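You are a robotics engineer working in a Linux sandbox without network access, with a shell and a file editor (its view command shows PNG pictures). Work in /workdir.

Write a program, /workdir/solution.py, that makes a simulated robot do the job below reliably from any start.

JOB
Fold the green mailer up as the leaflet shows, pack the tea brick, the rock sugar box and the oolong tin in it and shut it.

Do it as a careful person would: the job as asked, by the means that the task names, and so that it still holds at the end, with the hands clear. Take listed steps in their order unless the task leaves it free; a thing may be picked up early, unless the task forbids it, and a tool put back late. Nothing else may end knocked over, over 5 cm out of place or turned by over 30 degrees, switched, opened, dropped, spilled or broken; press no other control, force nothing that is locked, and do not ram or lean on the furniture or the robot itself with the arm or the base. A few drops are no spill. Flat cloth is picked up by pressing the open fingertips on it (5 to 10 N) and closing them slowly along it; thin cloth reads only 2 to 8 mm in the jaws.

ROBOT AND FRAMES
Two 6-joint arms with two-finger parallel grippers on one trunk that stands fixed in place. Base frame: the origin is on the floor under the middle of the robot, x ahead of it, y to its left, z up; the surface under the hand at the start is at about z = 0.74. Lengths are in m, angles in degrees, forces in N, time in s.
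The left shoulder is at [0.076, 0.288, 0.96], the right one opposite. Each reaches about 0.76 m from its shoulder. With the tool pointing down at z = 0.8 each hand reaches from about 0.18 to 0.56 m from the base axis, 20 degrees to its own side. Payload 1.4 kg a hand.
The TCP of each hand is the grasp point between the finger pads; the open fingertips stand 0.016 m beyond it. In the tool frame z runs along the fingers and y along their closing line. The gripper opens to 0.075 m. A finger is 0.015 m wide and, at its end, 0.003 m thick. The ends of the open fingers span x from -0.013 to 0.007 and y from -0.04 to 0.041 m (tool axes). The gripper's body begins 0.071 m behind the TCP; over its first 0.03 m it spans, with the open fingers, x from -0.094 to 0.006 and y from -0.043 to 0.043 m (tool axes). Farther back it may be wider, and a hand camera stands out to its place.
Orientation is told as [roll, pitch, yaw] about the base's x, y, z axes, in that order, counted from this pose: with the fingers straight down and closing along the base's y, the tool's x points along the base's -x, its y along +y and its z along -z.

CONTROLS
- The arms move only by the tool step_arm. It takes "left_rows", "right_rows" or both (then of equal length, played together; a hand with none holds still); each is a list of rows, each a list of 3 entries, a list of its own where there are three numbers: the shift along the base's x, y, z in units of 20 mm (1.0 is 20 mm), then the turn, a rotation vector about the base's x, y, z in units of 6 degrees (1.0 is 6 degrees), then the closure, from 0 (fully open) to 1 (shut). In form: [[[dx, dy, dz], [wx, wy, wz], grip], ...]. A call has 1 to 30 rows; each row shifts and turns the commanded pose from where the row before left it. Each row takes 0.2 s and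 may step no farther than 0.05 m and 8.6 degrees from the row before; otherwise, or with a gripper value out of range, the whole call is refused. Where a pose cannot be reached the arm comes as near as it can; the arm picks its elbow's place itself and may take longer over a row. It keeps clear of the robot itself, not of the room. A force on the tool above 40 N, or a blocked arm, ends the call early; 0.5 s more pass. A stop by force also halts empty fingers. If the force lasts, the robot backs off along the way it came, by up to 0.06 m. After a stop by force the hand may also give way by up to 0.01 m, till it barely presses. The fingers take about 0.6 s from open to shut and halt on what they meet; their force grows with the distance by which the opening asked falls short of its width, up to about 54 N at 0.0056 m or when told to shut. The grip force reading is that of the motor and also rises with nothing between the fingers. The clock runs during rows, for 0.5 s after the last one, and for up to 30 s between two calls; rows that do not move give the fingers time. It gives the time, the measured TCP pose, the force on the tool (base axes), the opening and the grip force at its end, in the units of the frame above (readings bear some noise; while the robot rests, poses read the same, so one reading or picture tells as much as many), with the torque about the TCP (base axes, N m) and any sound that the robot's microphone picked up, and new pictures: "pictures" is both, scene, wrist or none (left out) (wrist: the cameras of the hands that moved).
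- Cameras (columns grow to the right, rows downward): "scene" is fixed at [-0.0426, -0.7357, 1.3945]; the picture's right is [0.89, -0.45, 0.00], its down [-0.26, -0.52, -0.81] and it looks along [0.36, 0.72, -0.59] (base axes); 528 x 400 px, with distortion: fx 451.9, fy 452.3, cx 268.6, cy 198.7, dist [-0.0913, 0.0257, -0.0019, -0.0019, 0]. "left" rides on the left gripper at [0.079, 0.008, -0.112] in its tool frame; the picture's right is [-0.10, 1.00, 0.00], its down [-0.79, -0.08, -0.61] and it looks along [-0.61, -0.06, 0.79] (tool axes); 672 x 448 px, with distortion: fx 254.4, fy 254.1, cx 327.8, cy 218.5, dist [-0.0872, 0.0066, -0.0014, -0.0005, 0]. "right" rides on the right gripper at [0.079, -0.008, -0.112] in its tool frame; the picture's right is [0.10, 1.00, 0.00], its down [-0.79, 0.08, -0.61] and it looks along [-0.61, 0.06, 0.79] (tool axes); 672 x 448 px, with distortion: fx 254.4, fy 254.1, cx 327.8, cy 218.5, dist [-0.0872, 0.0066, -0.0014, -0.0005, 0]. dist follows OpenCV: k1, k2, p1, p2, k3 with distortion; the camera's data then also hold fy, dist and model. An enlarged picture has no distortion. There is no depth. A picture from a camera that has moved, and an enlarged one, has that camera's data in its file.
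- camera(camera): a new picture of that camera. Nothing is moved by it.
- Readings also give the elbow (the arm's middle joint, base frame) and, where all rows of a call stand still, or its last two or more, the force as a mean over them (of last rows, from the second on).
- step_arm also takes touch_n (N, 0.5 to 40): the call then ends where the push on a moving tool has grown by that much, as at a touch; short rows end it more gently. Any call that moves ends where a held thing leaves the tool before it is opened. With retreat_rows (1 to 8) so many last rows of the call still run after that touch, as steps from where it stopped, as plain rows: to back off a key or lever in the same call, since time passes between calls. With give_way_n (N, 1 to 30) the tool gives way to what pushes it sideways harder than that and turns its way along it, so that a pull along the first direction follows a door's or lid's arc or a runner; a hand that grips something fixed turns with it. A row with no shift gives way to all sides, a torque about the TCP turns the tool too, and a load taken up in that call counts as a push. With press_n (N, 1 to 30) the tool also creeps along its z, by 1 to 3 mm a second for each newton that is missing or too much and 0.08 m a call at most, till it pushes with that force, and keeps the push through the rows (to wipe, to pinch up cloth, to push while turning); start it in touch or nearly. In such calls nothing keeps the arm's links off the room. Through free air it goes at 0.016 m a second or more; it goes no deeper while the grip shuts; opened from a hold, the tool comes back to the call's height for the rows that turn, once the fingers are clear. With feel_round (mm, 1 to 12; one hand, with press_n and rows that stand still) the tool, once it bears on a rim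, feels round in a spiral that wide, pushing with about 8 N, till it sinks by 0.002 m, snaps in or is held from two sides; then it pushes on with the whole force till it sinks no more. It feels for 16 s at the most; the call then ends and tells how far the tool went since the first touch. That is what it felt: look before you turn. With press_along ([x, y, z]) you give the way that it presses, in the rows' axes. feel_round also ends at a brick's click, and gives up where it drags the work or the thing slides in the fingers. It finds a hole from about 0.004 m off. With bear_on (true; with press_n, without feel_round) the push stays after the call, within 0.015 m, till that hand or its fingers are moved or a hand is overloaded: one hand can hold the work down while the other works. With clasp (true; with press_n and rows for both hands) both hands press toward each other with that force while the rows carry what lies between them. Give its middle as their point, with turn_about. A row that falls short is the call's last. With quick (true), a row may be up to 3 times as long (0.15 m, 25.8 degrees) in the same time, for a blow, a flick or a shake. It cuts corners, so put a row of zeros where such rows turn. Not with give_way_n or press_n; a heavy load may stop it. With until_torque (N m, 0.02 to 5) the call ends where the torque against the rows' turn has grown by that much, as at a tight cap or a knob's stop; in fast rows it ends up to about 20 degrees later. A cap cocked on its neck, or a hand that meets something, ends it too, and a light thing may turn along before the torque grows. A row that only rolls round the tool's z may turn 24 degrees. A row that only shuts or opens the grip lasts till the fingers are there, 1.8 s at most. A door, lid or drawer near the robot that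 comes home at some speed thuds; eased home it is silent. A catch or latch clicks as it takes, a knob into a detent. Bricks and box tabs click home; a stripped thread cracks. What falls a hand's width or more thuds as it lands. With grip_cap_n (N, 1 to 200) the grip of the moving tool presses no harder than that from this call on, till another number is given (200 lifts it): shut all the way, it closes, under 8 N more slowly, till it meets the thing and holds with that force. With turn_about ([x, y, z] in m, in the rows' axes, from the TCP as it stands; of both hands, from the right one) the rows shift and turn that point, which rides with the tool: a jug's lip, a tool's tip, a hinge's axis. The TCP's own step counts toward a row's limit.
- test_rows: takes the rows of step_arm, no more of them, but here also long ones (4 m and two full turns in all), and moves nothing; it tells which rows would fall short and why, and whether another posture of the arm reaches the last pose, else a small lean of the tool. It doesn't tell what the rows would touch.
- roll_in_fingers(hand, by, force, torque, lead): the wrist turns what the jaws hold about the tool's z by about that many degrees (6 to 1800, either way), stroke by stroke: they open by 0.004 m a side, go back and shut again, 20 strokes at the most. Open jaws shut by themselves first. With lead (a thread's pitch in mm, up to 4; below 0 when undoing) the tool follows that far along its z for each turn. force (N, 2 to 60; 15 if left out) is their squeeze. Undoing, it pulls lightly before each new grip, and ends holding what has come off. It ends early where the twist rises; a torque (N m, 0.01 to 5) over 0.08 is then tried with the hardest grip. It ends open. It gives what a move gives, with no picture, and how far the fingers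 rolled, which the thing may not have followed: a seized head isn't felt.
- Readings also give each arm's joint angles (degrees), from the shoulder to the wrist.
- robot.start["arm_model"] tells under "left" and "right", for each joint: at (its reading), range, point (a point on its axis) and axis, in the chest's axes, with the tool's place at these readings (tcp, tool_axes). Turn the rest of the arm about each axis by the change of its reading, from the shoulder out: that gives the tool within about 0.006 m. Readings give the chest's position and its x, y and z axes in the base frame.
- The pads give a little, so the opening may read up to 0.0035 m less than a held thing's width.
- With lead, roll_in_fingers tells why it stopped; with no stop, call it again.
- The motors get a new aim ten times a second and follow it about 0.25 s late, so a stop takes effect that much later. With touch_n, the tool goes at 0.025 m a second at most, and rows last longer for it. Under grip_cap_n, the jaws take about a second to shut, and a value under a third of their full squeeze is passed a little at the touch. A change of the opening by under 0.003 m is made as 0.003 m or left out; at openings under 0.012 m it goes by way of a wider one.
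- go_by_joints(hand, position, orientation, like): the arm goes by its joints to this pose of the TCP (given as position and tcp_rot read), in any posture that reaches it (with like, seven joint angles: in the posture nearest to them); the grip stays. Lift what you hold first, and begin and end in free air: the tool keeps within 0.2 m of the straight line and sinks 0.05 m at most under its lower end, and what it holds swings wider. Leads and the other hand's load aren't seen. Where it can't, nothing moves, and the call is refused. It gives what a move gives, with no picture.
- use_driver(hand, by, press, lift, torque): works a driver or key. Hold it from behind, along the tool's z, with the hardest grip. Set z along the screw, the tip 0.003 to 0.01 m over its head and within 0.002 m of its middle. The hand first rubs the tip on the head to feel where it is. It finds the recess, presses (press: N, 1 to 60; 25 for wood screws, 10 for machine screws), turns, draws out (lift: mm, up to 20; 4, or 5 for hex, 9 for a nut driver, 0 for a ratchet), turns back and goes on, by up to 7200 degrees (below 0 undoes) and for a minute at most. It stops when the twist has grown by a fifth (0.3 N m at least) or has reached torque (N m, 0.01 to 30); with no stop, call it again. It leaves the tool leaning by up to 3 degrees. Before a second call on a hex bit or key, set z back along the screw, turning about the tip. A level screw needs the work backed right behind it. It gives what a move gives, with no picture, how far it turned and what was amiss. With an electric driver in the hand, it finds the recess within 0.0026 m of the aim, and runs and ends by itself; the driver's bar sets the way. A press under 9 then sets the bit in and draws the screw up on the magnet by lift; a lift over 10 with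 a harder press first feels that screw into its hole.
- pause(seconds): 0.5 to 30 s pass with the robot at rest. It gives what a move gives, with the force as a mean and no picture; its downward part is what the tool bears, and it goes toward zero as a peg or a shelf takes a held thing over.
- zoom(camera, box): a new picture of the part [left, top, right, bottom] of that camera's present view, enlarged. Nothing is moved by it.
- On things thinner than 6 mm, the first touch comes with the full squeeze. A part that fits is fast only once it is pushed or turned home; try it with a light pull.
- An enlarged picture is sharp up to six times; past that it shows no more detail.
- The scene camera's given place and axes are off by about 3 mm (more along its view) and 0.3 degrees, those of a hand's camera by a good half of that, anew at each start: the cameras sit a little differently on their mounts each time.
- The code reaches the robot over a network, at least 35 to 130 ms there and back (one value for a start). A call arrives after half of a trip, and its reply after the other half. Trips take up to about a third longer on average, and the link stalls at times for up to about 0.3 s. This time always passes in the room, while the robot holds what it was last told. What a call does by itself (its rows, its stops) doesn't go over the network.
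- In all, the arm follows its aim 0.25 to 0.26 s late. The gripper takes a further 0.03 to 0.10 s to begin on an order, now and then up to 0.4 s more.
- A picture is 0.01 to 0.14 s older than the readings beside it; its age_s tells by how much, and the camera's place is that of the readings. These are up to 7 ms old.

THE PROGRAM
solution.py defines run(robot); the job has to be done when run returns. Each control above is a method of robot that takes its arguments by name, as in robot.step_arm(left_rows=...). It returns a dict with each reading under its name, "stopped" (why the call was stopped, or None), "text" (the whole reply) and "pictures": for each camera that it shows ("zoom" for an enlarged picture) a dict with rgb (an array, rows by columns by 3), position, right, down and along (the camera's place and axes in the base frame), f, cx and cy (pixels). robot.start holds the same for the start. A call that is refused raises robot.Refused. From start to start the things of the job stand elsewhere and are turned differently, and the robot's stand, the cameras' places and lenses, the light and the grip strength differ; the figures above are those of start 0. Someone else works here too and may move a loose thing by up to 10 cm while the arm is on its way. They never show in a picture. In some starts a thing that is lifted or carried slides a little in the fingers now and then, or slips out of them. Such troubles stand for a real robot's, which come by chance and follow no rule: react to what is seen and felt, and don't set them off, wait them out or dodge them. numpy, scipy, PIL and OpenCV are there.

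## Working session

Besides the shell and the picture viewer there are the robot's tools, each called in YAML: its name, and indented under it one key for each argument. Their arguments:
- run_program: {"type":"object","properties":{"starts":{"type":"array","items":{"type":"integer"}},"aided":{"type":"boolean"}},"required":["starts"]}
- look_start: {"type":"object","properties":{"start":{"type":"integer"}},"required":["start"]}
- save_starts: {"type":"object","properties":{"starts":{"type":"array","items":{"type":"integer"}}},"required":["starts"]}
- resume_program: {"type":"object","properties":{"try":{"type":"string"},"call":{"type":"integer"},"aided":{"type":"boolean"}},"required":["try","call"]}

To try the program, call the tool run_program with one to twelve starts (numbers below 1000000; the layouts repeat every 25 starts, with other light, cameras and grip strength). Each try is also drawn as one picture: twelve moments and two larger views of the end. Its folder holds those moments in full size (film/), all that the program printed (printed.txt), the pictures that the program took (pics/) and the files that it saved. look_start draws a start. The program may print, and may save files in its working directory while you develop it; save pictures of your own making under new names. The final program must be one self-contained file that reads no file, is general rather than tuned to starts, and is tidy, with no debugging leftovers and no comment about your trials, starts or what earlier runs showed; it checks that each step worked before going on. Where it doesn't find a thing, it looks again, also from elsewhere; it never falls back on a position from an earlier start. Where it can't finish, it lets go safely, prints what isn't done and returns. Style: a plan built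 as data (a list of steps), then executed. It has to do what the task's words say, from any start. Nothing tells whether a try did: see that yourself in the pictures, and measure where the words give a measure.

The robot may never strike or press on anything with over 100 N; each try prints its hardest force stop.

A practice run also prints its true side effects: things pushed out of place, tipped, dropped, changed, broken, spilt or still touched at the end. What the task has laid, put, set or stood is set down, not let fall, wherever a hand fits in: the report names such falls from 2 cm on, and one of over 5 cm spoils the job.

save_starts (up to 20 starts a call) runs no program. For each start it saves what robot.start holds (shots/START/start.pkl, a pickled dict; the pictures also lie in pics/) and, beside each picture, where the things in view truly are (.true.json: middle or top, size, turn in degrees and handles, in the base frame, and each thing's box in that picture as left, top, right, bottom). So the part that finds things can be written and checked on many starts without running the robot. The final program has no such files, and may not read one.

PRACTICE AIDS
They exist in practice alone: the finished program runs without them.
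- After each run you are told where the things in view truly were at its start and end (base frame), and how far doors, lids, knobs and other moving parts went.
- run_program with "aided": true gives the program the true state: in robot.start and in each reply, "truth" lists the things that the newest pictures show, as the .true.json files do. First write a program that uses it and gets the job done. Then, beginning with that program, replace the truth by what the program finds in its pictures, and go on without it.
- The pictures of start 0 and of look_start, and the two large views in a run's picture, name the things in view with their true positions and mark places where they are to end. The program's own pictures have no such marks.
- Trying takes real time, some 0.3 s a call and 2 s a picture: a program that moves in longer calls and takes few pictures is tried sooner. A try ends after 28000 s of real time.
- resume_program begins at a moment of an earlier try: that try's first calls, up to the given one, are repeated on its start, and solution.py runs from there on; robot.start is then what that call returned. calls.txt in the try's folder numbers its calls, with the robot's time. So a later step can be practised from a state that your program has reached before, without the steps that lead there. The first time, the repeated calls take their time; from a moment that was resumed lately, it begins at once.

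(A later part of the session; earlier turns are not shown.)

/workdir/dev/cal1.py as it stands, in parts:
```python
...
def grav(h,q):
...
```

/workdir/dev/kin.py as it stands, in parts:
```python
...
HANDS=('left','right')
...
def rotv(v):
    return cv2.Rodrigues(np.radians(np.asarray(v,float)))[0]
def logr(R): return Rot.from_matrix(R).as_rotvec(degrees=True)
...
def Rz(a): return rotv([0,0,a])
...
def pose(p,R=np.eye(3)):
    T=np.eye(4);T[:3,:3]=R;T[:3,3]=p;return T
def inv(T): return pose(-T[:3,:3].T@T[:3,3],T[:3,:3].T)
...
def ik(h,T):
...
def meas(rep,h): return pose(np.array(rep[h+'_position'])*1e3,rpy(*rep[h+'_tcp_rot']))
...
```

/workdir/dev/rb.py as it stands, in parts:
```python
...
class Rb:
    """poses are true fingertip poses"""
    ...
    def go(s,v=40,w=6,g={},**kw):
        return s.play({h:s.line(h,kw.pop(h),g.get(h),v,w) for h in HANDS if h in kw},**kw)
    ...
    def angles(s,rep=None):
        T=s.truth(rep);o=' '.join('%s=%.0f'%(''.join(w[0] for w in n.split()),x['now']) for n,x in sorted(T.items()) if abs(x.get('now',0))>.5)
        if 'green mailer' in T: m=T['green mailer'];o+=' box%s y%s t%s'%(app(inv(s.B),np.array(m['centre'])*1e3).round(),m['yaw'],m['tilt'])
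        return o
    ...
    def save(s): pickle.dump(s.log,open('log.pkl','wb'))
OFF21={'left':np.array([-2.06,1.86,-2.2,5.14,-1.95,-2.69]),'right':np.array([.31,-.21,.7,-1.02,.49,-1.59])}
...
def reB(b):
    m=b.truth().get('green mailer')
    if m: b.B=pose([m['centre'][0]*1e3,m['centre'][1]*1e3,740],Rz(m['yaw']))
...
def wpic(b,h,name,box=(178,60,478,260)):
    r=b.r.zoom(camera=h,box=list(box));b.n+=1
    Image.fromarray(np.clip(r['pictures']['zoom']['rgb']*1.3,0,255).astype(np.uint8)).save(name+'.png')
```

resume_program:
  try: "runs/023_start21"
  call: 27
  aided: true

```text
start 21: the program crashed; ended at 73 s after 15 calls; force stops 0; side effects: gift is still touched; gift front is still touched; picture: runs/024_start21/film.png
truly, at the start (base frame, m): green mailer middle [0.492, -0.07, 0.741], turned 2.0 degrees; tea brick middle [0.368, -0.311, 0.749], turned -57.0 degrees; green mailer inside top [0.492, -0.066, 0.743], turned 2.0 degrees; rock sugar box middle [0.5, -0.269, 0.75], turned 40.0 degrees; oolong tin middle [0.342, 0.217, 0.75], turned -101.0 degrees; green mailer left back ear middle [0.369, 0.013, 0.741], turned to 0.0 degrees (shut 90.0, open 0.0); green mailer left lid wing middle [0.379, 0.102, 0.741], turned to 0.0 degrees (shut 90.0, open 0.0); green mailer left inner wall middle [0.301, -0.075, 0.741], turned to 0.0 degrees (shut 90.0, open 0.0); green mailer left wall top middle [0.333, -0.075, 0.741], turned to 0.0 degrees (shut 90.0, open 0.0); green mailer left outer wall middle [0.365, -0.074, 0.741], turned to -0.0 degrees (shut 90.0, open 0.0); green mailer left front ear middle [0.374, -0.16, 0.741], turned to -0.0 degrees (shut 90.0, open 0.0); green mailer back wall middle [0.49, 0.018, 0.741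], turned to -0.0 degrees (shut 90.0, open 0.0); green mailer front wall middle [0.495, -0.158, 0.741], turned to 0.0 degrees (shut 90.0, open 0.0); green mailer lid middle [0.488, 0.104, 0.741], turned to -0.0 degrees (shut 90.0, open 0.0); green mailer tuck flap middle [0.486, 0.187, 0.741], turned to -0.0 degrees (shut 90.0, open 0.0); green mailer right front ear middle [0.616, -0.154, 0.741], turned to -0.0 degrees (shut 90.0, open 0.0)
truly, at the end (base frame, m): green mailer middle [0.48, -0.067, 0.742], turned -1.0 degrees; tea brick middle [0.368, -0.311, 0.749], turned -57.0 degrees; green mailer inside top [0.48, -0.063, 0.743], turned -1.0 degrees; rock sugar box middle [0.5, -0.269, 0.75], turned 40.0 degrees; oolong tin middle [0.342, 0.217, 0.75], turned -101.0 degrees; green mailer back wall middle [0.481, 0.021, 0.745], turned to 6.2 degrees (shut 90.0, open 0.0); green mailer front wall middle [0.48, -0.108, 0.764], turned to 127.4 degrees (shut 90.0, open 0.0); green mailer left front ear middle [0.359, -0.11, 0.765], turned to -6.4 degrees (shut 90.0, open 0.0); green mailer left back ear middle [0.36, 0.021, 0.745], turned to 0.1 degrees (shut 90.0, open 0.0); green mailer left outer wall middle [0.353, -0.065, 0.742], turned to 0.7 degrees (shut 90.0, open 0.0); green mailer lid middle [0.483, 0.107, 0.754], turned to -0.3 degrees (shut 90.0, open 0.0); green mailer left wall top middle [0.32, -0.065, 0.742], turned to -0.0 degrees (shut 90.0, open 0.0); green mailer left lid wing middle [0.374, 0.11, 0.754], turned to 0.1 degrees (shut 90.0, open 0.0); green mailer left inner wall middle [0.289, -0.064, 0.743], turned to -0.0 degrees (shut 90.0, open 0.0); green mailer right back ear middle [0.602, 0.018, 0.744], turned to 0.0 degrees (shut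 90.0, open 0.0); green mailer right front ear middle [0.6, -0.113, 0.765], turned to -6.4 degrees (shut 90.0, open 0.0)
truly, parts that move: green mailer left back ear turns from 90 (shut) to 0 (open) degrees: 0 at the start, 0 to 0.1 on the way, 0.1 at the end; green mailer left lid wing turns from 90 (shut) to 0 (open) degrees: 0 at the start, 0 to 0.1 on the way, 0.1 at the end; green mailer left inner wall turns from 90 (shut) to 0 (open) degrees: 0 at the start, 0 to 0 on the way, -0 at the end; green mailer left wall top turns from 90 (shut) to 0 (open) degrees: 0 at the start, 0 to 0 on the way, -0 at the end; green mailer left outer wall turns from 90 (shut) to 0 (open) degrees: -0 at the start, -0 to 3.8 on the way, 0.7 at the end; green mailer left front ear turns from 90 (shut) to 0 (open) degrees: -0 at the start, -19.2 to -0 on the way, -6.4 at the end; green mailer back wall turns from 90 (shut) to 0 (open) degrees: -0 at the start, -0 to 24 on the way, 6.2 at the end; green mailer front wall turns from 90 (shut) to 0 (open) degrees: 0 at the start, 0 to 143.7 on the way, 127.4 at the end
5] F [ 0.9 -0.9 17.5] w 0.0 | r aim [-45.  -93.1  26. ] err [-1.4 -1.1 -1.8] F [-0.9 -0.3  0.1] w 0.0 | bw=7 fw=41 low=1 rfe=-1 box[-0.  1.  2.] y-1.0 t0
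STOP None ['right hand out of reach, approached as far as the arm can: row 11 (row 11: the arm would meet the other arm; short by 0.01 m and 4.0 degrees)']
#12 l aim [-46.3  49.3  -2.4] err [0. 0. 0.] F [ 1.4  5.5 17.1] w 0.0 | r aim [-49.5 -16.7  33.2] err [0. 0. 0.] F [-0.3 -7.7  4.7] w 0.0 | bw=6 fw=142 lfe=-14 low=1 rfe=-14 box[-0.  1.  1.] y-1.0 t0
STOP None ['right hand out of reach, approached as far as the arm can: row 1 (row 1: the arm would meet the other arm; short by 0.005 m and 2.0 degrees)']
#13 l aim [-46.9  48.6  -3.6] err [0. 0. 0.] F [ 0.8  5.3 22.3] w 0.0 | r aim [-49.5 -15.4  31.7] err [0. 0. 0.] F [ 0.1 -7.7  7.2] w 0.0 | bw=6 fw=144 lfe=-19 low=1 rfe=-19 box[-0.  1.  1.] y-1.0 t0
STOP stopped in row 6 (left hand): the arm was blocked (hand on something outside); the commanded pose is now the measured one []
#14 l aim [-46.4  50.6  -1.6] err [0. 0. 0.] F [0.3 3.  3.5] w 0.0 | r aim [-47.9 -33.6  34.9] err [0. 0. 0.] F [-0.6 -1.8  0. ] w 0.0 | bw=6 fw=128 lfe=-6 low=1 rfe=-6 box[-0.  1.  2.] y-1.0 t0
Traceback (most recent call last):
  File "solution.py", line 195, in run
    b.go(right=[arc(a,f(a)*.7) for a in aa[::-1]]+[arc(A*.4-8,0)],left=[(H,[0,-.4*f(a)*np.sin(np.radians(a)),-20]) for a in aa[::-1]],hold=2,w=8)
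    ~~~~^^^^^^^^^^^^^^^^^^^^^^^^^^^^^^^^^^^^^^^^^^^^^^^^^^^^^^^^^^^^^^^^^^^^^^^^^^^^^^^^^^^^^^^^^^^^^^^^^^^^^^^^^^^^^^^^^^^^^^^^^^^^^^^^^^^^^^^^^
  File "solution.py", line 146, in go
    return s.play({h:s.line(h,kw.pop(h),g.get(h),v,w) for h in HANDS if h in kw},**kw)
           ~~~~~~^^^^^^^^^^^^^^^^^^^^^^^^^^^^^^^^^^^^^^^^^^^^^^^^^^^^^^^^^^^^^^^^^^^^^
  File "solution.py", line 127, in play
    s.last=s.r.step_arm(**{k:x[i:i+30] for k,x in a.items()},pictures=pictures if i+30>=n else 'none',**kw);s.n+=1
           ~~~~~~~~~~~~^^^^^^^^^^^^^^^^^^^^^^^^^^^^^^^^^^^^^^^^^^^^^^^^^^^^^^^^^^^^^^^^^^^^^^^^^^^^^^^^^^^^
Refused: row 1 steps farther than a row can; nothing moved
```

```bash
cd /workdir; grep -E "^#" runs/024_start21/printed.txt | sed 's/l aim.*| r aim/r/' | cut -c1-200; ls runs/024_start21/film; tail -17 runs/024_start21/calls.txt | tr '\n' ';'
```

```text
#6 r [-45.  -82.6  36.2] err [-2.5 10.5 13.9] F [ 1.3 -5.2 -2.6] w 0.0 | bw=14 fw=39 low=3 box[-0.  2. 16.] y-1.0 t14
#7 r [ -45.  -100.2   10. ] err [-1.4  0.1  1. ] F [-1.   0.7 -0.2] w 0.0 | fw=28 low=1 box[0. 0. 2.] y-1.0 t0
#8 r [-45.  -62.   43.3] err [-2.4 11.7  8.5] F [ 0.5 -7.8 -0.4] w 0.0 | bw=24 fw=42 low=4 box[-0.  5. 26.] y-1.0 t24
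#9 r [-45.  -97.5  18.4] err [-2.3 -1.3 -0.6] F [-0.5  0.3 -0.5] w 0.0 | bw=7 fw=30 low=1 box[0. 0. 3.] y-1.0 t2
#10 r [-45.  -40.6  39.2] err [ -3.1 -10.9  -6.6] F [  0.4 -13.5   3.1] w 0.0 | bw=16 fw=76 lfe=-2 low=2 rfe=-2 box[-0.  3. 18.] y-1.0 t16
#11 r [-45.  -93.1  26. ] err [-1.4 -1.1 -1.8] F [-0.9 -0.3  0.1] w 0.0 | bw=7 fw=41 low=1 rfe=-1 box[-0.  1.  2.] y-1.0 t0
#12 r [-49.5 -16.7  33.2] err [0. 0. 0.] F [-0.3 -7.7  4.7] w 0.0 | bw=6 fw=142 lfe=-14 low=1 rfe=-14 box[-0.  1.  1.] y-1.0 t0
#13 r [-49.5 -15.4  31.7] err [0. 0. 0.] F [ 0.1 -7.7  7.2] w 0.0 | bw=6 fw=144 lfe=-19 low=1 rfe=-19 box[-0.  1.  1.] y-1.0 t0
#14 r [-47.9 -33.6  34.9] err [0. 0. 0.] F [-0.6 -1.8  0. ] w 0.0 | bw=6 fw=128 lfe=-6 low=1 rfe=-6 box[-0.  1.  2.] y-1.0 t0
00_22s.png
01_27s.png
02_34s.png
03_34s.png
04_39s.png
05_46s.png
06_52s.png
07_59s.png
08_65s.png
09_65s.png
10_71s.png
11_73s.png
25 40.6 s step_arm;26 42.1 s step_arm;27 43.3 s step_arm;28 45.8 s step_arm;29 47.4 s step_arm;30 48.5 s step_arm;31 50.3 s step_arm;32 52.0 s step_arm;33 54.2 s step_arm;34 56.6 s step_arm;35 59.1 s step_arm;36 61.9 s step_arm;37 64.9 s step_arm;38 68.2 s step_arm;39 71.0 s step_arm;40 71.8 s step_arm;41 73.3 s step_arm;
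```

```bash
cd /workdir; cat > dev/e11.py <<'E'
def run(robot):
    b=Rb(robot,OFF21);b.B=pose([480,-67,740],Rz(-1));reB(b)
    b.go(right=b.aim['right'],left=b.aim['left'])
    b.go(right=b.B@pose([0,-20,15])@inv(b.B)@b.aim['right'],v=10,hold=2)
    b.go(right=b.B@pose([0,-50,40])@inv(b.B)@b.aim['right'],left=pose([0,0,60])@b.aim['left'],v=20,hold=2)
    wpic(b,'right','w0',(128,0,528,300))
    for i in range(2): print(b.angles(b.r.pause(seconds=20)))
E
cat dev/kin.py dev/rb.py dev/e11.py > solution.py
```

```text
(no output)
```

resume_program:
  try: "runs/024_start21"
  call: 41
  aided: true

```text
start 21: the program ran to its end; ended at 119 s after 6 calls; force stops 0; side effects: none; picture: runs/025_start21/film.png
truly, at the start (base frame, m): green mailer middle [0.492, -0.07, 0.741], turned 2.0 degrees; tea brick middle [0.368, -0.311, 0.749], turned -57.0 degrees; green mailer inside top [0.492, -0.066, 0.743], turned 2.0 degrees; rock sugar box middle [0.5, -0.269, 0.75], turned 40.0 degrees; oolong tin middle [0.342, 0.217, 0.75], turned -101.0 degrees; green mailer left back ear middle [0.369, 0.013, 0.741], turned to 0.0 degrees (shut 90.0, open 0.0); green mailer left lid wing middle [0.379, 0.102, 0.741], turned to 0.0 degrees (shut 90.0, open 0.0); green mailer left inner wall middle [0.301, -0.075, 0.741], turned to 0.0 degrees (shut 90.0, open 0.0); green mailer left wall top middle [0.333, -0.075, 0.741], turned to 0.0 degrees (shut 90.0, open 0.0); green mailer left outer wall middle [0.365, -0.074, 0.741], turned to -0.0 degrees (shut 90.0, open 0.0); green mailer left front ear middle [0.374, -0.16, 0.741], turned to -0.0 degrees (shut 90.0, open 0.0); green mailer back wall middle [0.49, 0.018, 0.741], turned to -0.0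 degrees (shut 90.0, open 0.0); green mailer front wall middle [0.495, -0.158, 0.741], turned to 0.0 degrees (shut 90.0, open 0.0); green mailer lid middle [0.488, 0.104, 0.741], turned to -0.0 degrees (shut 90.0, open 0.0); green mailer tuck flap middle [0.486, 0.187, 0.741], turned to -0.0 degrees (shut 90.0, open 0.0); green mailer right front ear middle [0.616, -0.154, 0.741], turned to -0.0 degrees (shut 90.0, open 0.0)
truly, at the end (base frame, m): green mailer middle [0.48, -0.066, 0.748], turned -1.0 degrees; tea brick middle [0.368, -0.311, 0.749], turned -57.0 degrees; green mailer inside top [0.48, -0.062, 0.749], turned -1.0 degrees; rock sugar box middle [0.5, -0.269, 0.75], turned 40.0 degrees; oolong tin middle [0.342, 0.217, 0.75], turned -101.0 degrees; green mailer back wall middle [0.481, 0.022, 0.742], turned to 6.4 degrees (shut 90.0, open 0.0); green mailer front wall middle [0.479, -0.128, 0.783], turned to 76.6 degrees (shut 90.0, open 0.0); green mailer left back ear middle [0.36, 0.022, 0.742], turned to 0.1 degrees (shut 90.0, open 0.0); green mailer left front ear middle [0.358, -0.129, 0.782], turned to -6.4 degrees (shut 90.0, open 0.0); green mailer left outer wall middle [0.352, -0.064, 0.748], turned to 0.7 degrees (shut 90.0, open 0.0); green mailer left wall top middle [0.32, -0.063, 0.749], turned to -0.0 degrees (shut 90.0, open 0.0); green mailer lid middle [0.483, 0.108, 0.742], turned to -0.2 degrees (shut 90.0, open 0.0); green mailer left lid wing middle [0.374, 0.111, 0.742], turned to 0.1 degrees (shut 90.0, open 0.0); green mailer left inner wall middle [0.288, -0.063, 0.749], turned to -0.0 degrees (shut 90.0, open 0.0); green mailer right back ear middle [0.602, 0.018, 0.742], turned to 0.0 degrees (shut 90.0, open 0.0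); green mailer right outer wall middle [0.607, -0.068, 0.748], turned to 0.5 degrees (shut 90.0, open 0.0)
truly, parts that move: green mailer left back ear turns from 90 (shut) to 0 (open) degrees: 0 at the start, 0 to 0.1 on the way, 0.1 at the end; green mailer left lid wing turns from 90 (shut) to 0 (open) degrees: 0 at the start, 0 to 0.1 on the way, 0.1 at the end; green mailer left inner wall turns from 90 (shut) to 0 (open) degrees: 0 at the start, 0 to 0 on the way, -0 at the end; green mailer left wall top turns from 90 (shut) to 0 (open) degrees: 0 at the start, 0 to 0 on the way, -0 at the end; green mailer left outer wall turns from 90 (shut) to 0 (open) degrees: -0 at the start, -0 to 3.8 on the way, 0.7 at the end; green mailer left front ear turns from 90 (shut) to 0 (open) degrees: -0 at the start, -19.2 to -0 on the way, -6.4 at the end; green mailer back wall turns from 90 (shut) to 0 (open) degrees: -0 at the start, -0 to 24 on the way, 6.4 at the end; green mailer front wall turns from 90 (shut) to 0 (open) degrees: 0 at the start, 0 to 143.7 on the way, 76.6 at the end
#1 l aim [-46.3  49.6  -1.9] err [ 1.8 -0.2  3.2] F [-0.5  2.2  5.4] w 0.0 | r aim [-48.  -34.6  34.9] err [-0.1 -0.1 -0.5] F [-1.  -2.9 -0.4] w 0.0 | bw=6 fw=127 lfe=-6 low=1 rfe=-6 box[0. 0. 2.] y-1.0 t0
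#2 r aim [-48.  -54.6  49.9] err [-2.6  3.4 -2.7] F [ 0.6 -0.3 -0.8] w 0.0 | bw=6 fw=102 lfe=-6 low=1 box[0. 0. 2.] y-1.0 t1
#3 l aim [-46.3  49.6  58.1] err [ -7.3   1.  -14.5] F [ 0.3  0.6 -0.3] w 0.0 | r aim [ -48.  -104.6   89.9] err [-3.2  6.7  0.6] F [ 1.2 -0.1  0.1] w 0.0 | bw=6 fw=77 lfe=-6 low=1 box[-0.  1.  8.] y-1.0 t6
bw=6 fw=77 lfe=-6 low=1 box[-0.  1.  8.] y-1.0 t6
bw=6 fw=77 lfe=-6 low=1 box[-0.  1.  8.] y-1.0 t6
```

```bash
cd /workdir
python3 - <<'E'
import sys,glob;sys.path.insert(0,'dev')
from kin import *
np.set_printoptions(precision=2)
for f in sorted(glob.glob('runs/007_*/*.pkl')):
    L=pickle.load(open(f,'rb'));print(f,len(L),type(L[0]),list(L[0].keys())[-6:] if isinstance(L[0],dict) else '')
E
cat dev/e4.py | head -40; sed -n 1,14p dev/cal1.py
```

```text
runs/007_start0/log.pkl 50 <class 'dict'> ["right joints allow a turn about the tool's z of", 'chest position', 'chest axes', 'truth', 'pictures', 'cmd']
runs/007_start21/log.pkl 50 <class 'dict'> ["right joints allow a turn about the tool's z of", 'chest position', 'chest axes', 'truth', 'pictures', 'cmd']
runs/007_start4/log.pkl 50 <class 'dict'> ["right joints allow a turn about the tool's z of", 'chest position', 'chest axes', 'truth', 'pictures', 'cmd']
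def run(robot):
    b=Rb(robot); b.quiet=True
    t=[t for t in robot.start['truth'] if t['name']=='green mailer'][0] if isinstance(robot.start['truth'],list) else [t for t in robot.start['truth']['things'] if t['name']=='green mailer'][0]
    B=pose([t['centre'][0]*1e3,t['centre'][1]*1e3,740],Rz(t['yaw']))
    C=app(B,[0,50,0])
    rng=np.random.default_rng(1)
    park={h:pose([300,SIDE[h]*420,960],rpy(0,0,0)) for h in HANDS}
    b.go(**park)
    for h in HANDS:
        k=0
        while k<22:
            R=Rot.from_rotvec([rng.uniform(-30,30),rng.uniform(-25,25),0],degrees=True).as_matrix()@rpy(0,0,rng.uniform(-100,100)-SIDE[h]*40)
            T=pose([C[0]+rng.uniform(-170,100),C[1]+rng.uniform(-170,170),rng.uniform(800,900)],R)
            q,m=ik(h,T)
            if m<6 or T[0,3]<250 or T[0,3]>580: continue
            cam=app(T,[79,0,-112]);d=C-cam;d/=np.linalg.norm(d)
            if d@(R@[-0.3,0,0.95])<0.93: continue
            A=b.cmd[h]
            w=logr(T[:3,:3]@A[:3,:3].T)
            if min(ik(h,pose(A[:3,3]*(1-s)+T[:3,3]*s,rotv(w*s)@A[:3,:3]))[1] for s in np.linspace(0,1,30))<2: continue
            b.go(**{h:T},hold=2,pictures='wrist');k+=1
        b.go(**{h:pose(b.cmd[h][:3,3]+[0,0,50],b.cmd[h][:3,:3])})
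        b.go(**{h:park[h]})
    b.log.append({'B':B})
    b.save()
import sys;sys.path.insert(0,'dev')
from kin import *
np.set_printoptions(precision=2)
AX=[2,1,1,1,0,2]
def grav(h,q):
    F=frames(h,q);s=SIDE[h]
    com=[(1,[0,0,132],1.47),(2,[120,0,50],0.98),(3,[30,0,-55],0.46),(4,[0,0,-10],0.4),(5,[0,0,-80],0.6)]
    sg=[-s,1,1,1,s,s]
    t=np.zeros(6)
    for j in range(6):
        a=F[j][:3,AX[j]]*sg[j]
        for k,p,m in com:
            if k>=j: t[j]+=a@np.cross(app(F[k],p)-F[j][:3,3],[0,0,-9.81*m])/1e3
    return t
```

```bash
cd /workdir; cat > /tmp/fr.py <<'E'
exec(open('dev/cal1.py').read().split('for s in (0,4,21)')[0])
for s in (0,4,21):
    L=pickle.load(open(f'runs/007_start{s}/log.pkl','rb'))[:-1]
    for h in HANDS:
        E=[];D=[];G=[];prev=None
        for r in L:
            C=r['cmd'][h]
            if isinstance(C,tuple): C=pose(np.array(C[0])*1e3,C[1])
            if prev is not None and np.abs(C-prev).max()>1e-6:
                qc=ik(h,C)[0];qp=ik(h,lerp(prev,C,.85))[0];qm=ik(h,meas(r,h))[0]
                E.append(qc-qm);D.append(qc-qp);G.append(grav(h,qm))
            prev=C
        E,D,G=map(np.array,(E,D,G));o=''
        for j in range(6):
            k=abs(D[:,j])>1.0
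            A=np.c_[np.sign(D[k,j]),np.ones(k.sum())]
            x=np.linalg.lstsq(A,E[k,j],rcond=None)[0]
            o+=' J%d b%.2f c%.2f r%.2f |'%(j+1,x[0],x[1],(A@x-E[k,j]).std())
        print(s,h[0],o)
        if s==0 and h=='left': print(np.c_[D[:,1],E[:,1],G[:,1],D[:,2],E[:,2],G[:,2],D[:,3],E[:,3],D[:,5],E[:,5]][:14])
E
cat > /tmp/pre.py <<'E'
def lerp(A,B,s): return pose(A[:3,3]*(1-s)+B[:3,3]*s,rotv(logr(B[:3,:3]@A[:3,:3].T)*s)@A[:3,:3])
E
cat /tmp/pre.py /tmp/fr.py > /tmp/x.py; python3 /tmp/x.py
```

```text
0 l  J1 b0.01 c0.10 r0.14 | J2 b0.32 c0.29 r0.26 | J3 b0.27 c-0.54 r0.37 | J4 b0.23 c0.38 r0.23 | J5 b0.20 c-0.03 r0.16 | J6 b0.16 c0.18 r0.21 |
[[  6.04   0.32   7.73  -4.53  -0.19   5.29  -5.48   0.13   8.69   0.41]
 [  3.68   0.52  10.05  -5.38  -0.73   5.09   4.22   0.76   2.69   0.55]
 [  1.77   0.42  10.04  -0.92  -0.02   4.63   1.87   0.36   3.38   0.16]
 [  9.21   0.88  11.34 -16.33  -1.     5.05  14.83   0.74 -18.25  -0.36]
 [  0.04  -0.08   9.5    1.76  -0.26   4.72   0.37  -0.05   3.47  -0.02]
 [ -2.6   -0.11   6.98   4.15  -0.04   5.01  -3.98  -0.1    3.19   0.11]
 [  1.36   0.45   8.38  -2.28  -0.5    5.48   0.12   0.3   -9.41  -0.08]
 [  2.23   0.58   9.55  -0.14  -0.57   4.88   0.23   0.44  13.82   0.44]
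 [  3.49   0.61  11.29  -7.94  -0.74   5.12   7.38   0.44  -4.27  -0.19]
 [ -2.15  -0.15   9.73   3.92  -0.35   5.25  -4.11   0.19  -1.83  -0.04]
 [  2.49   0.31  11.09  -2.77  -0.27   5.03   1.97   0.31  -4.06  -0.05]
 [  0.48   0.87  11.46  -2.97  -0.97   5.37   2.06   0.81   2.34   0.47]
 [  1.51   0.89  10.65  -1.97  -1.32   4.92   5.13   0.89  10.9    0.2 ]
 [  0.86   0.48   8.9    0.27  -0.61   4.77   1.68   0.51 -20.86  -0.1 ]]
0 r  J1 b0.03 c-0.06 r0.14 | J2 b0.35 c0.41 r0.20 | J3 b0.19 c-0.60 r0.39 | J4 b0.10 c0.02 r0.34 | J5 b0.20 c-0.07 r0.14 | J6 b0.12 c0.14 r0.20 |
4 l  J1 b0.10 c0.04 r0.11 | J2 b0.35 c0.05 r0.34 | J3 b0.20 c-0.07 r0.49 | J4 b0.28 c0.21 r0.37 | J5 b0.12 c0.07 r0.18 | J6 b0.14 c0.03 r0.17 |
4 r  J1 b0.05 c-0.14 r0.13 | J2 b0.40 c0.07 r0.25 | J3 b0.37 c-0.03 r0.49 | J4 b0.19 c-0.08 r0.38 | J5 b0.13 c-0.09 r0.14 | J6 b0.10 c0.06 r0.18 |
21 l  J1 b0.06 c0.02 r0.15 | J2 b0.40 c-0.19 r0.33 | J3 b0.29 c-0.36 r0.62 | J4 b0.40 c0.53 r0.42 | J5 b0.06 c0.07 r0.16 | J6 b0.14 c0.10 r0.15 |
21 r  J1 b-0.03 c0.01 r0.20 | J2 b0.31 c0.14 r0.36 | J3 b0.16 c0.11 r0.49 | J4 b0.01 c-0.33 r0.37 | J5 b0.18 c-0.03 r0.19 | J6 b0.02 c-0.04 r0.25 |
```

```bash
mkdir -p /workdir/src; cd /workdir; cat > src/a_geom.py <<'E'
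"""Fold the green mailer, pack the tea brick, the rock sugar box and the oolong tin, and shut it.

Lengths are in mm, angles in degrees, forces in N. A pose is a 4 x 4 matrix in the base frame.
"""
import copy
from collections import namedtuple

import cv2
import numpy as np
from scipy import ndimage
from scipy.optimize import least_squares
from scipy.spatial import cKDTree

TABLE = 740.0
HANDS = ("left", "right")
SIDE = {"left": 1, "right": -1}


class Trouble(Exception):
    """A step did not come out as it should."""


# ---------------------------------------------------------------- geometry

DOWN = np.diag([-1.0, 1.0, -1.0])


def turn(vector):
    return cv2.Rodrigues(np.radians(np.asarray(vector, float)))[0]


def turn_of(R):
    skew = np.array([R[2, 1] - R[1, 2], R[0, 2] - R[2, 0], R[1, 0] - R[0, 1]]) / 2
    sine, cosine = np.linalg.norm(skew), (np.trace(R) - 1) / 2
    if cosine < -0.99:
        return np.degrees(cv2.Rodrigues(np.ascontiguousarray(R))[0].ravel())
    return np.degrees(skew * np.arctan2(sine, cosine) / max(sine, 1e-12))


def rx(angle):
    return turn([angle, 0, 0])


def ry(angle):
    return turn([0, angle, 0])


def rz(angle):
    return turn([0, 0, angle])


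def sin(angle):
    return np.sin(np.radians(angle))


def cos(angle):
    return np.cos(np.radians(angle))


def heading(vector):
    return np.degrees(np.arctan2(vector[1], vector[0]))


def wrap(angle, period=360):
    return (angle + period / 2) % period - period / 2


def pose(position=(0, 0, 0), R=np.eye(3)):
    T = np.eye(4)
    T[:3, :3], T[:3, 3] = R, position
    return T


def inverse(T):
    return pose(-T[:3, :3].T @ T[:3, 3], T[:3, :3].T)


def apply(T, points):
    return np.asarray(points, float) @ T[:3, :3].T + T[:3, 3]


def about(point, R):
    """The motion that turns by R round the point."""
    return pose(point - R @ point, R)


def blend(A, B, share):
    R = turn(share * turn_of(B[:3, :3] @ A[:3, :3].T)) @ A[:3, :3]
    return pose(A[:3, 3] + share * (B[:3, 3] - A[:3, 3]), R)


def gap(A, B):
    """Distance and angle between two poses."""
    return np.linalg.norm(A[:3, 3] - B[:3, 3]), np.linalg.norm(turn_of(A[:3, :3] @ B[:3, :3].T))


def span(start, end, step):
    return np.linspace(start, end, int(np.ceil(abs(end - start) / step)) + 1)


# ---------------------------------------------------------------- arm kinematics

JOINT_LOW = np.array([-148, -88, 2, -88, 2, -118.0])
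JOINT_HIGH = np.array([173, 118, 175, 88, 178, 118.0])
JOINT_SPRING = np.array([80, 80, 80, 10, 10, 10.0])      # N m per radian
JOINT_STICK = np.array([0.08, 0.33, 0.25, 0.2, 0.15, 0.12])  # lag that friction leaves
TIP = pose([-1, 0, 16])                                   # between the fingertips, from the TCP
FULL_OPEN = 75.0


def links(hand, q):
    """Frames of the six joints and of the TCP."""
    s = SIDE[hand]
    frames = [pose([60, 300 * s, 960], rz(-s * q[0]))]
    for step in (pose([20, 0, 0], ry(q[1])), pose([0, 0, 264], ry(q[2] - 90)),
                 pose([245, 0, 60], ry(q[3] - 90)), pose([0, 0, -74], rx(s * (q[4] - 90))),
                 pose(R=rz(s * q[5])), pose([-44, 0, -166.3], DOWN)):
        frames.append(frames[-1] @ step)
    return frames


def joints_for(hand, tcp):
    """Joint angles for a TCP pose, and the room they leave to the limits (below 0: out of reach)."""
    s = SIDE[hand]
    wrist = apply(tcp, [-44, 0, -166.3]) - [60, 300 * s, 960]
    swing = heading(wrist)
    M = rz(-swing) @ tcp[:3, :3] @ DOWN
    pitch = heading([M[2, 2], M[0, 2]])
    out = np.hypot(wrist[0], wrist[1]) - 20 + 74 * sin(pitch)
    up = wrist[2] + 74 * cos(pitch)
    upper, fore, reach = 264, np.hypot(245, 60), np.hypot(out, up)
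    bend = np.degrees(np.arccos(np.clip((reach ** 2 - upper ** 2 - fore ** 2) / (2 * upper * fore), -1, 1)))
    shoulder = heading([up, out]) - heading([upper + fore * cos(bend), fore * sin(bend)])
    elbow = bend + heading([245, 60])
    q = np.array([-s * swing, shoulder, elbow, pitch + 180 - shoulder - elbow,
                  90 - s * np.degrees(np.arcsin(np.clip(M[1, 2], -1, 1))), s * heading([M[1, 1], M[1, 0]])])
    return q, min((q - JOINT_LOW).min(), (JOINT_HIGH - q).min(), (upper + fore - reach) / 2)


def deflection(hand, q, point, force):
    """How far beyond q the joints must aim for the tool to push with this force at this point."""
    s, frames = SIDE[hand], links(hand, q)
    axes = np.array([F[:3, k] * sign for F, k, sign in zip(frames, (2, 1, 1, 1, 0, 2), (-s, 1, 1, 1, s, s))])
    arms = (point - np.array([F[:3, 3] for F in frames[:6]])) / 1000
    return np.degrees(np.cross(axes, arms) @ force / JOINT_SPRING)


E
cat > src/c_box.py <<'E'
# ---------------------------------------------------------------- the mailer
# Its frame: origin under the middle of the base, x to the right side wall, y to the lid.

CARD = 2.7
HALF_LENGTH, HALF_WIDTH, HEIGHT = 98.0, 58.8, 58.4
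Panel = namedtuple("Panel", "name parent hinge axis outline")


def cut_panels():
    """The panels of the flat blank. In an outline, the edge that leaves a corner (x, y, 0) is a crease."""
    def both_halves(half):
        mirrored = [(-x, y) + tuple(before[2:]) for (x, y, *_), before in zip(half[::-1], half[-2::-1] + [(0, 0, 0)])]
        return half + mirrored

    panels = [
        Panel("base", None, (0, 0), (0, 0), [(98, -59, 0), (98, 58.6, 0), (-98, 58.6, 0), (-98, -59, 0)]),
        Panel("front", "base", (0, -59), (-1, 0),
              both_halves([(0, -107), (7, -109.5), (10.5, -117.6), (95, -117.6, 0), (96, -59, 0)])),
        Panel("back", "base", (0, 58.6), (1, 0), [(96, 58.6, 0), (96, 116.6, 0), (-96, 116.6, 0), (-96, 58.6, 0)]),
        Panel("lid", "back", (0, 116.6), (1, 0), [(88, 116.6, 0), (88, 231.6, 0), (-88, 231.6, 0), (-88, 116.6, 0)]),
        Panel("flap", "lid", (0, 231.6), (1, 0),
              both_halves([(83.3, 231.6), (83.3, 262), (80, 273), (72, 281.5), (60.5, 284.3), (0, 284.3)])),
    ]
    right_side = [
        Panel("front ear", "front", (96, 0), (0, -1),
              [(96, -116), (125.5, -114), (150.6, -99.5), (150.6, -66), (147, -63), (96, -62.5, 0)]),
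        Panel("back ear", "back", (96, 0), (0, -1),
              [(96, 62.5), (147, 63), (150.8, 66), (150.8, 99), (126.5, 113), (96, 115, 0)]),
        Panel("wall", "base", (98, 0), (0, -1), [(98, -60.5), (156.6, -60.5, 0), (156.6, 60.5), (98, 60.5, 0)]),
        Panel("top", "wall", (156.6, 0), (0, -1), [(156.6, -57), (163, -56.6, 0), (163, 56.6), (156.6, 57, 0)]),
        Panel("inner", "top", (163, 0), (0, -1),
              [(163, -56.6), (220.7, -53.3), (220.7, -42), (224.3, -40), (224.3, -23), (220.7, -21), (220.7, 21),
               (224.3, 23), (224.3, 40), (220.7, 42), (220.7, 53.3), (163, 56.6, 0)]),
        Panel("wing", "lid", (88, 0), (0, -1),
              [(88, 118), (93.8, 120.3), (105.5, 126), (113, 131.7), (127, 149), (137.3, 168.3), (137.3, 208.3),
               (88, 225.7, 0)]),
    ]
    shared = {p.name for p in panels}
    for side, s in (("right", 1), ("left", -1)):
        for p in right_side:
            panels.append(Panel(f"{side} {p.name}", p.parent if p.parent in shared else f"{side} {p.parent}",
                                (s * p.hinge[0], 0), (0, -s), [(s * c[0],) + c[1:] for c in p.outline]))
    return panels


PANELS = cut_panels()
INDEX = {p.name: i for i, p in enumerate(PANELS)}
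MAP_CORNER = np.array([-240, -130])


def chart_panels():
    """A 1 mm map of the blank (panel number + 1), points along all edges, and which crease moves which panel."""
    chart = np.zeros((430, 480), np.uint8)
    moves = np.zeros((len(PANELS), len(PANELS)))
    edges = []
    for i, p in enumerate(PANELS):
        corners = np.array([c[:2] for c in p.outline], float)
        cv2.fillPoly(chart, [np.round((corners - MAP_CORNER) * 8).astype(np.int32)], i + 1, shift=3)
        if p.parent:
            moves[i] = moves[INDEX[p.parent]]
            moves[i, i] = 1
        winding = np.sign(cv2.contourArea(corners.astype(np.float32), True))
        for corner, a, b in zip(p.outline, corners, np.roll(corners, -1, 0)):
            length = np.linalg.norm(b - a)
            for d in np.arange(3, length - 2, 4) if length > 9 else ():
                along = (b - a) / length
                edges.append([i, len(corner) == 2, *(a + d * along), winding * along[1], -winding * along[0]])
    return chart, moves, np.array(edges)


CHART, MOVES, EDGES = chart_panels()
EDGE_PANEL, EDGE_IS_CUT = EDGES[:, 0].astype(int), EDGES[:, 1] > 0


def panel_at(points):
    """The number of the panel at these points of the flat blank, -1 beside it."""
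    cell = np.round(np.clip(points[..., :2] - MAP_CORNER, 0, [479, 429])).astype(int)
    return CHART[cell[..., 1], cell[..., 0]].astype(int) - 1


class Mailer:
    """Where the mailer lies and how far each crease is folded."""

    def __init__(self, where):
        self.pose = where
        self.angles = np.zeros(len(PANELS))

    def __getitem__(self, name):
        return self.angles[INDEX[name]]

    def __setitem__(self, name, angle):
        self.angles[INDEX[name]] = angle

    @property
    def yaw(self):
        return heading(self.pose[:, 0])

    def level(self):
        """Its frame with the base flat on the table."""
        return pose([*self.pose[:2, 3], TABLE], rz(self.yaw))

    def frames(self):
        """For each panel, the motion from the flat blank to the base frame."""
        out = [self.pose]
        for p, angle in zip(PANELS[1:], self.angles[1:]):
            out.append(out[INDEX[p.parent]] @ about(np.array([*p.hinge, CARD / 2]), turn(angle * np.array([*p.axis, 0]))))
        return np.array(out)

    def cloud(self):
        """Points spread over all of the card."""
        grid = np.mgrid[-224:225:8, -116:285:8].reshape(2, -1).T
        flat = np.vstack([grid[panel_at(grid) >= 0], EDGES[:, 2:4]])
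        frames = self.frames()[np.r_[panel_at(flat[:-len(EDGES)]), EDGE_PANEL]]
        return np.einsum("nij,nj->ni", frames[:, :3, :2], flat) + frames[:, :3, 2] * CARD / 2 + frames[:, :3, 3]


# ---------------------------------------------------------------- pictures

GRIPPER_IN_VIEW = np.array([(328, 186), (300, 215), (255, 262), (205, 285), (190, 448), (466, 448), (451, 285),
                            (401, 262), (356, 215)])


def camera_pose(picture):
    U, _, V = np.linalg.svd(np.array([picture["right"], picture["down"], picture["along"]]).T)
    return pose(np.array(picture["position"]) * 1000, U @ V)


class View:
    """A picture with the place of its camera."""

    def __init__(self, picture, where, doubt):
        self.picture, self.pose, self.doubt = picture, where, doubt
        self.rgb = cv2.GaussianBlur(picture["rgb"].astype(np.float32), (0, 0), 0.7)
        red, green, blue = np.moveaxis(self.rgb, 2, 0)
        self.green = (green - 0.7 * red - 0.3 * blue) / (self.rgb.mean(2) + 12)
        self.blind = np.zeros(red.shape, np.float32)

    def pixels(self, points):
        c, local = self.picture, apply(inverse(self.pose), points)
        depth = np.maximum(local[..., 2], 1.0)
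        x, y = local[..., 0] / depth, local[..., 1] / depth
        if c.get("dist") is not None:
            k1, k2, p1, p2, _ = c["dist"]
            r = np.minimum(x * x + y * y, 3.5)
            k = 1 + k1 * r + k2 * r * r
            x, y = x * k + 2 * p1 * x * y + p2 * (r + 2 * x * x), y * k + p1 * (r + 2 * y * y) + 2 * p2 * x * y
        return np.stack([c["f"] * x + c["cx"], c.get("fy", c["f"]) * y + c["cy"]], -1)

    def read(self, layer, pixels):
        """The layer's values at a 2-D array of pixels; NaN where the camera can't see."""
        grid = pixels.astype(np.float32)
        values = cv2.remap(layer, grid, None, cv2.INTER_LINEAR)
        values[cv2.remap(self.blind, grid, None, cv2.INTER_LINEAR, borderValue=1) > 0] = np.nan
        return values


def nearest_card(frames, eye, points):
    """How far along each sight line (1 is at the point) the first card lies; inf where there is none."""
    R, origin = frames[:, :3, :3], frames[:, :3, 3]
    start = np.einsum("pji,pj->pi", R, eye - origin)[:, None]
    ray = (points - eye) @ R
    share = (CARD / 2 - start[..., 2]) / np.where(abs(ray[..., 2]) < 1e-6, 1e-6, ray[..., 2])
    hit = (panel_at(start + share[..., None] * ray) == np.arange(len(frames))[:, None]) & (share > 0)
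    return np.where(hit, share, np.inf).min(0)


def green_borders(mailer, view):
    """Where green should end in the view: at the outline, and at cut edges that show their brown inside."""
    frames, eye = mailer.frames(), view.pose[:3, 3]
    R, origin = frames[EDGE_PANEL, :3, :3], frames[EDGE_PANEL, :3, 3]
    middle = np.einsum("nij,nj->ni", R[..., :2], EDGES[:, 2:4]) + R[..., 2] * CARD / 2 + origin
    outward = np.einsum("nij,nj->ni", R[..., :2], EDGES[:, 4:6])
    sight = eye - middle
    distance = np.linalg.norm(sight, axis=1)
    face = R[..., 2] * np.sign((sight * R[..., 2]).sum(1))[:, None]
    points = middle + face * CARD / 2
    across = np.cross(np.cross(face, outward), sight)
    across *= (np.sign((across * outward).sum(1)) / (np.linalg.norm(across, axis=1) + 1e-9))[:, None]
    pixel = distance / view.picture["f"]
    brown = EDGE_IS_CUT & (-(across * face).sum(1) * CARD > 1.2 * pixel)
    beyond = nearest_card(frames, eye, points + across * (CARD + 2 * pixel)[:, None])
    within = nearest_card(frames, eye, points - outward * 1.5)
    wide = (across * outward).sum(1) > 0.12
    shown = wide & (within > 1 - 2 / distance) & (np.isinf(beyond) | brown & (beyond > 1 + 1.5 / distance))
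    shown &= apply(inverse(view.pose), points)[:, 2] > 40
    points, across = points[shown], across[shown]
    at = view.pixels(points)
    along = view.pixels(points + np.cross(face, outward)[shown]) - at
    normal = along[:, ::-1] * [1, -1] / (np.linalg.norm(along, axis=1)[:, None] + 1e-9)
    normal *= np.sign(((view.pixels(points + across) - at) * normal).sum(1))[:, None]
    return points, EDGE_PANEL[shown], at, normal


def border_offsets(view, at, normal, reach):
    """For each expected border: how many pixels further out green really ends, and whether that is found or seen."""
    steps = np.arange(-reach - 3, reach + 3.1, 0.5)
    profile = view.read(view.green, at[:, None] + steps[:, None] * normal[:, None])
    drop = np.nan_to_num(-ndimage.gaussian_filter1d(profile, 1.6, axis=1, order=1))
    weighed = np.minimum(drop, 0.04 + 0.2 * drop) * (1 - 0.5 * (steps / (reach + 3)) ** 2)
    k, i = 6 + weighed[:, 6:-6].argmax(1), np.arange(len(at))
    before, peak, after = drop[i, k - 1], drop[i, k], drop[i, k + 1]
    offset = steps[k] + np.clip(0.25 * (before - after) / np.minimum(before - 2 * peak + after, -1e-6), -0.5, 0.5)
    found = (peak > 0.015) & (profile[i, k - 4] > GREEN) & (abs(steps[k]) < reach)
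    return offset, found, ~np.isnan(profile[:, len(steps) // 2])


GREEN = 0.17
Fit = namedtuple("Fit", "mailer views spread support misfit")


def fit_mailer(guess, views, pose_doubt, angle_doubt, reaches):
    """Move the model, and the cameras within their doubt, till its borders lie on those in the pictures."""
    mailer, views, count = copy.deepcopy(guess), [copy.copy(v) for v in views], len(PANELS)
    doubt = np.concatenate([pose_doubt, angle_doubt] + [np.repeat(v.doubt, 3) for v in views]) + 1e-4
    moved = np.zeros(len(doubt))
    for reach in reaches:
        frames = mailer.frames()
        axes = np.array([F[:3, :2] @ p.axis for F, p in zip(frames, PANELS)])
        pivots = np.array([apply(F, [*p.hinge, CARD / 2]) for F, p in zip(frames, PANELS)])
        rows, errors, seen = [np.zeros((0, len(doubt)))], [np.zeros(0)], 0
        for k, view in enumerate(views):
            points, panel, at, normal = green_borders(mailer, view)
            if not len(points):
                continue
            offset, found, visible = border_offsets(view, at, normal, reach)
            seen += visible.sum()
            points, panel, at, normal = points[found], panel[found], at[found], normal[found]
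            slope = np.stack([((view.pixels(points + d) - at) * normal).sum(1) for d in np.eye(3)], 1)
            J = np.zeros((len(points), len(doubt)))
            J[:, :3], J[:, 3:6] = slope, np.radians(np.cross(points - mailer.pose[:3, 3], slope))
            J[:, 6:6 + count] = np.radians(np.einsum("npi,ni->np", np.cross(axes, points[:, None] - pivots), slope)) * MOVES[panel]
            first = 6 + count + 6 * k
            J[:, first:first + 6] = -np.hstack([slope, np.radians(np.cross(points - view.pose[:3, 3], slope))])
            rows.append(J)
            errors.append(offset[found])
        J, error, step = np.vstack(rows), np.concatenate(errors), np.zeros(len(doubt))
        for scale in np.geomspace(reach / 2, max(reach / 8, 0.6), 6):
            weight = 1 / (1 + ((error - J @ step) / scale) ** 2) / (2 * scale) ** 2
            normal_matrix = J.T @ (J * weight[:, None]) + np.diag(doubt ** -2)
            step = np.linalg.solve(normal_matrix, J.T @ (weight * error) - moved / doubt ** 2)
        moved += step
        mailer.pose = pose(mailer.pose[:3, 3] + step[:3], turn(step[3:6]) @ mailer.pose[:3, :3])
        mailer.angles += step[6:6 + count]
        for view, d in zip(views, step[6 + count:].reshape(-1, 6)):
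            view.pose = pose(view.pose[:3, 3] + d[:3], turn(d[3:]) @ view.pose[:3, :3])
    left = abs(error - J @ step)
    return Fit(mailer, views, np.linalg.inv(normal_matrix), (left < 1.2).sum(), 1 - (left < 1.2).sum() / max(seen, 1))


E
cat > /tmp/t1.py <<'E'
import pickle,time,json
from PIL import Image
exec(open('src/a_geom.py').read()+open('src/c_box.py').read())
np.set_printoptions(precision=2,suppress=True,linewidth=200)
ims=[]
for s in (0,4,21):
    L=pickle.load(open(f'runs/007_start{s}/log.pkl','rb'));B=L[-1]['B']
    k=0;o=[]
    for r in L[:-1]:
        for h,c in r['pictures'].items():
            v=View(c,camera_pose(c),(20,5));t=time.time()
            f=fit_mailer(Mailer(B),[v],np.zeros(6),np.zeros(17),(40,30,20,12,7,4,3))
            o.append('%d/%.2f'%(f.support,f.misfit));k+=1
            if k in(3,30):
                im=np.clip(np.stack([v.green*500]*3,-1),0,255).astype(np.uint8)//2+c['rgb']//2
                P,_,at,n=green_borders(f.mailer,f.views[0])
                for u in at: cv2.circle(im,tuple(np.round(u).astype(int).tolist()),1,(255,0,0),-1)
                ims.append(im)
    print(s,*o,time.time()-t)
Image.fromarray(np.vstack([np.hstack(ims[:2]),np.hstack(ims[4:])])).save('view/a.png')
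E
python3 /tmp/t1.py
```

```text
0 250/0.18 225/0.15 246/0.22 197/0.22 209/0.42 261/0.21 192/0.05 219/0.18 199/0.25 193/0.17 158/0.29 169/0.13 228/0.27 201/0.24 145/0.21 229/0.26 241/0.21 174/0.28 223/0.26 178/0.22 230/0.27 249/0.14 170/0.19 232/0.24 254/0.27 245/0.26 276/0.24 209/0.25 173/0.26 181/0.27 201/0.38 193/0.34 225/0.25 291/0.20 195/0.11 235/0.25 165/0.31 237/0.25 259/0.14 219/0.33 277/0.24 224/0.16 262/0.21 228/0.21 0.037156105041503906
4 236/0.23 209/0.21 243/0.25 188/0.45 300/0.17 198/0.08 178/0.30 195/0.24 209/0.21 226/0.30 187/0.26 165/0.17 235/0.25 210/0.27 149/0.38 184/0.14 241/0.16 183/0.42 219/0.27 255/0.11 239/0.14 208/0.31 248/0.26 232/0.28 295/0.16 219/0.20 148/0.26 175/0.29 190/0.37 190/0.34 217/0.28 175/0.27 238/0.24 233/0.28 262/0.21 231/0.25 244/0.18 156/0.10 192/0.15 218/0.14 227/0.08 205/0.43 167/0.37 245/0.27 0.0383298397064209
21 253/0.21 265/0.20 184/0.43 271/0.19 185/0.11 163/0.25 195/0.16 205/0.21 254/0.23 216/0.22 169/0.24 238/0.14 203/0.35 258/0.10 224/0.18 226/0.28 263/0.21 235/0.25 180/0.06 234/0.20 204/0.15 242/0.19 283/0.22 171/0.14 214/0.30 177/0.33 256/0.28 221/0.33 213/0.34 231/0.26 260/0.15 171/0.21 211/0.19 228/0.14 201/0.09 232/0.36 145/0.50 258/0.25 214/0.32 233/0.14 242/0.28 249/0.21 180/0.19 170/0.25 0.03495645523071289
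```

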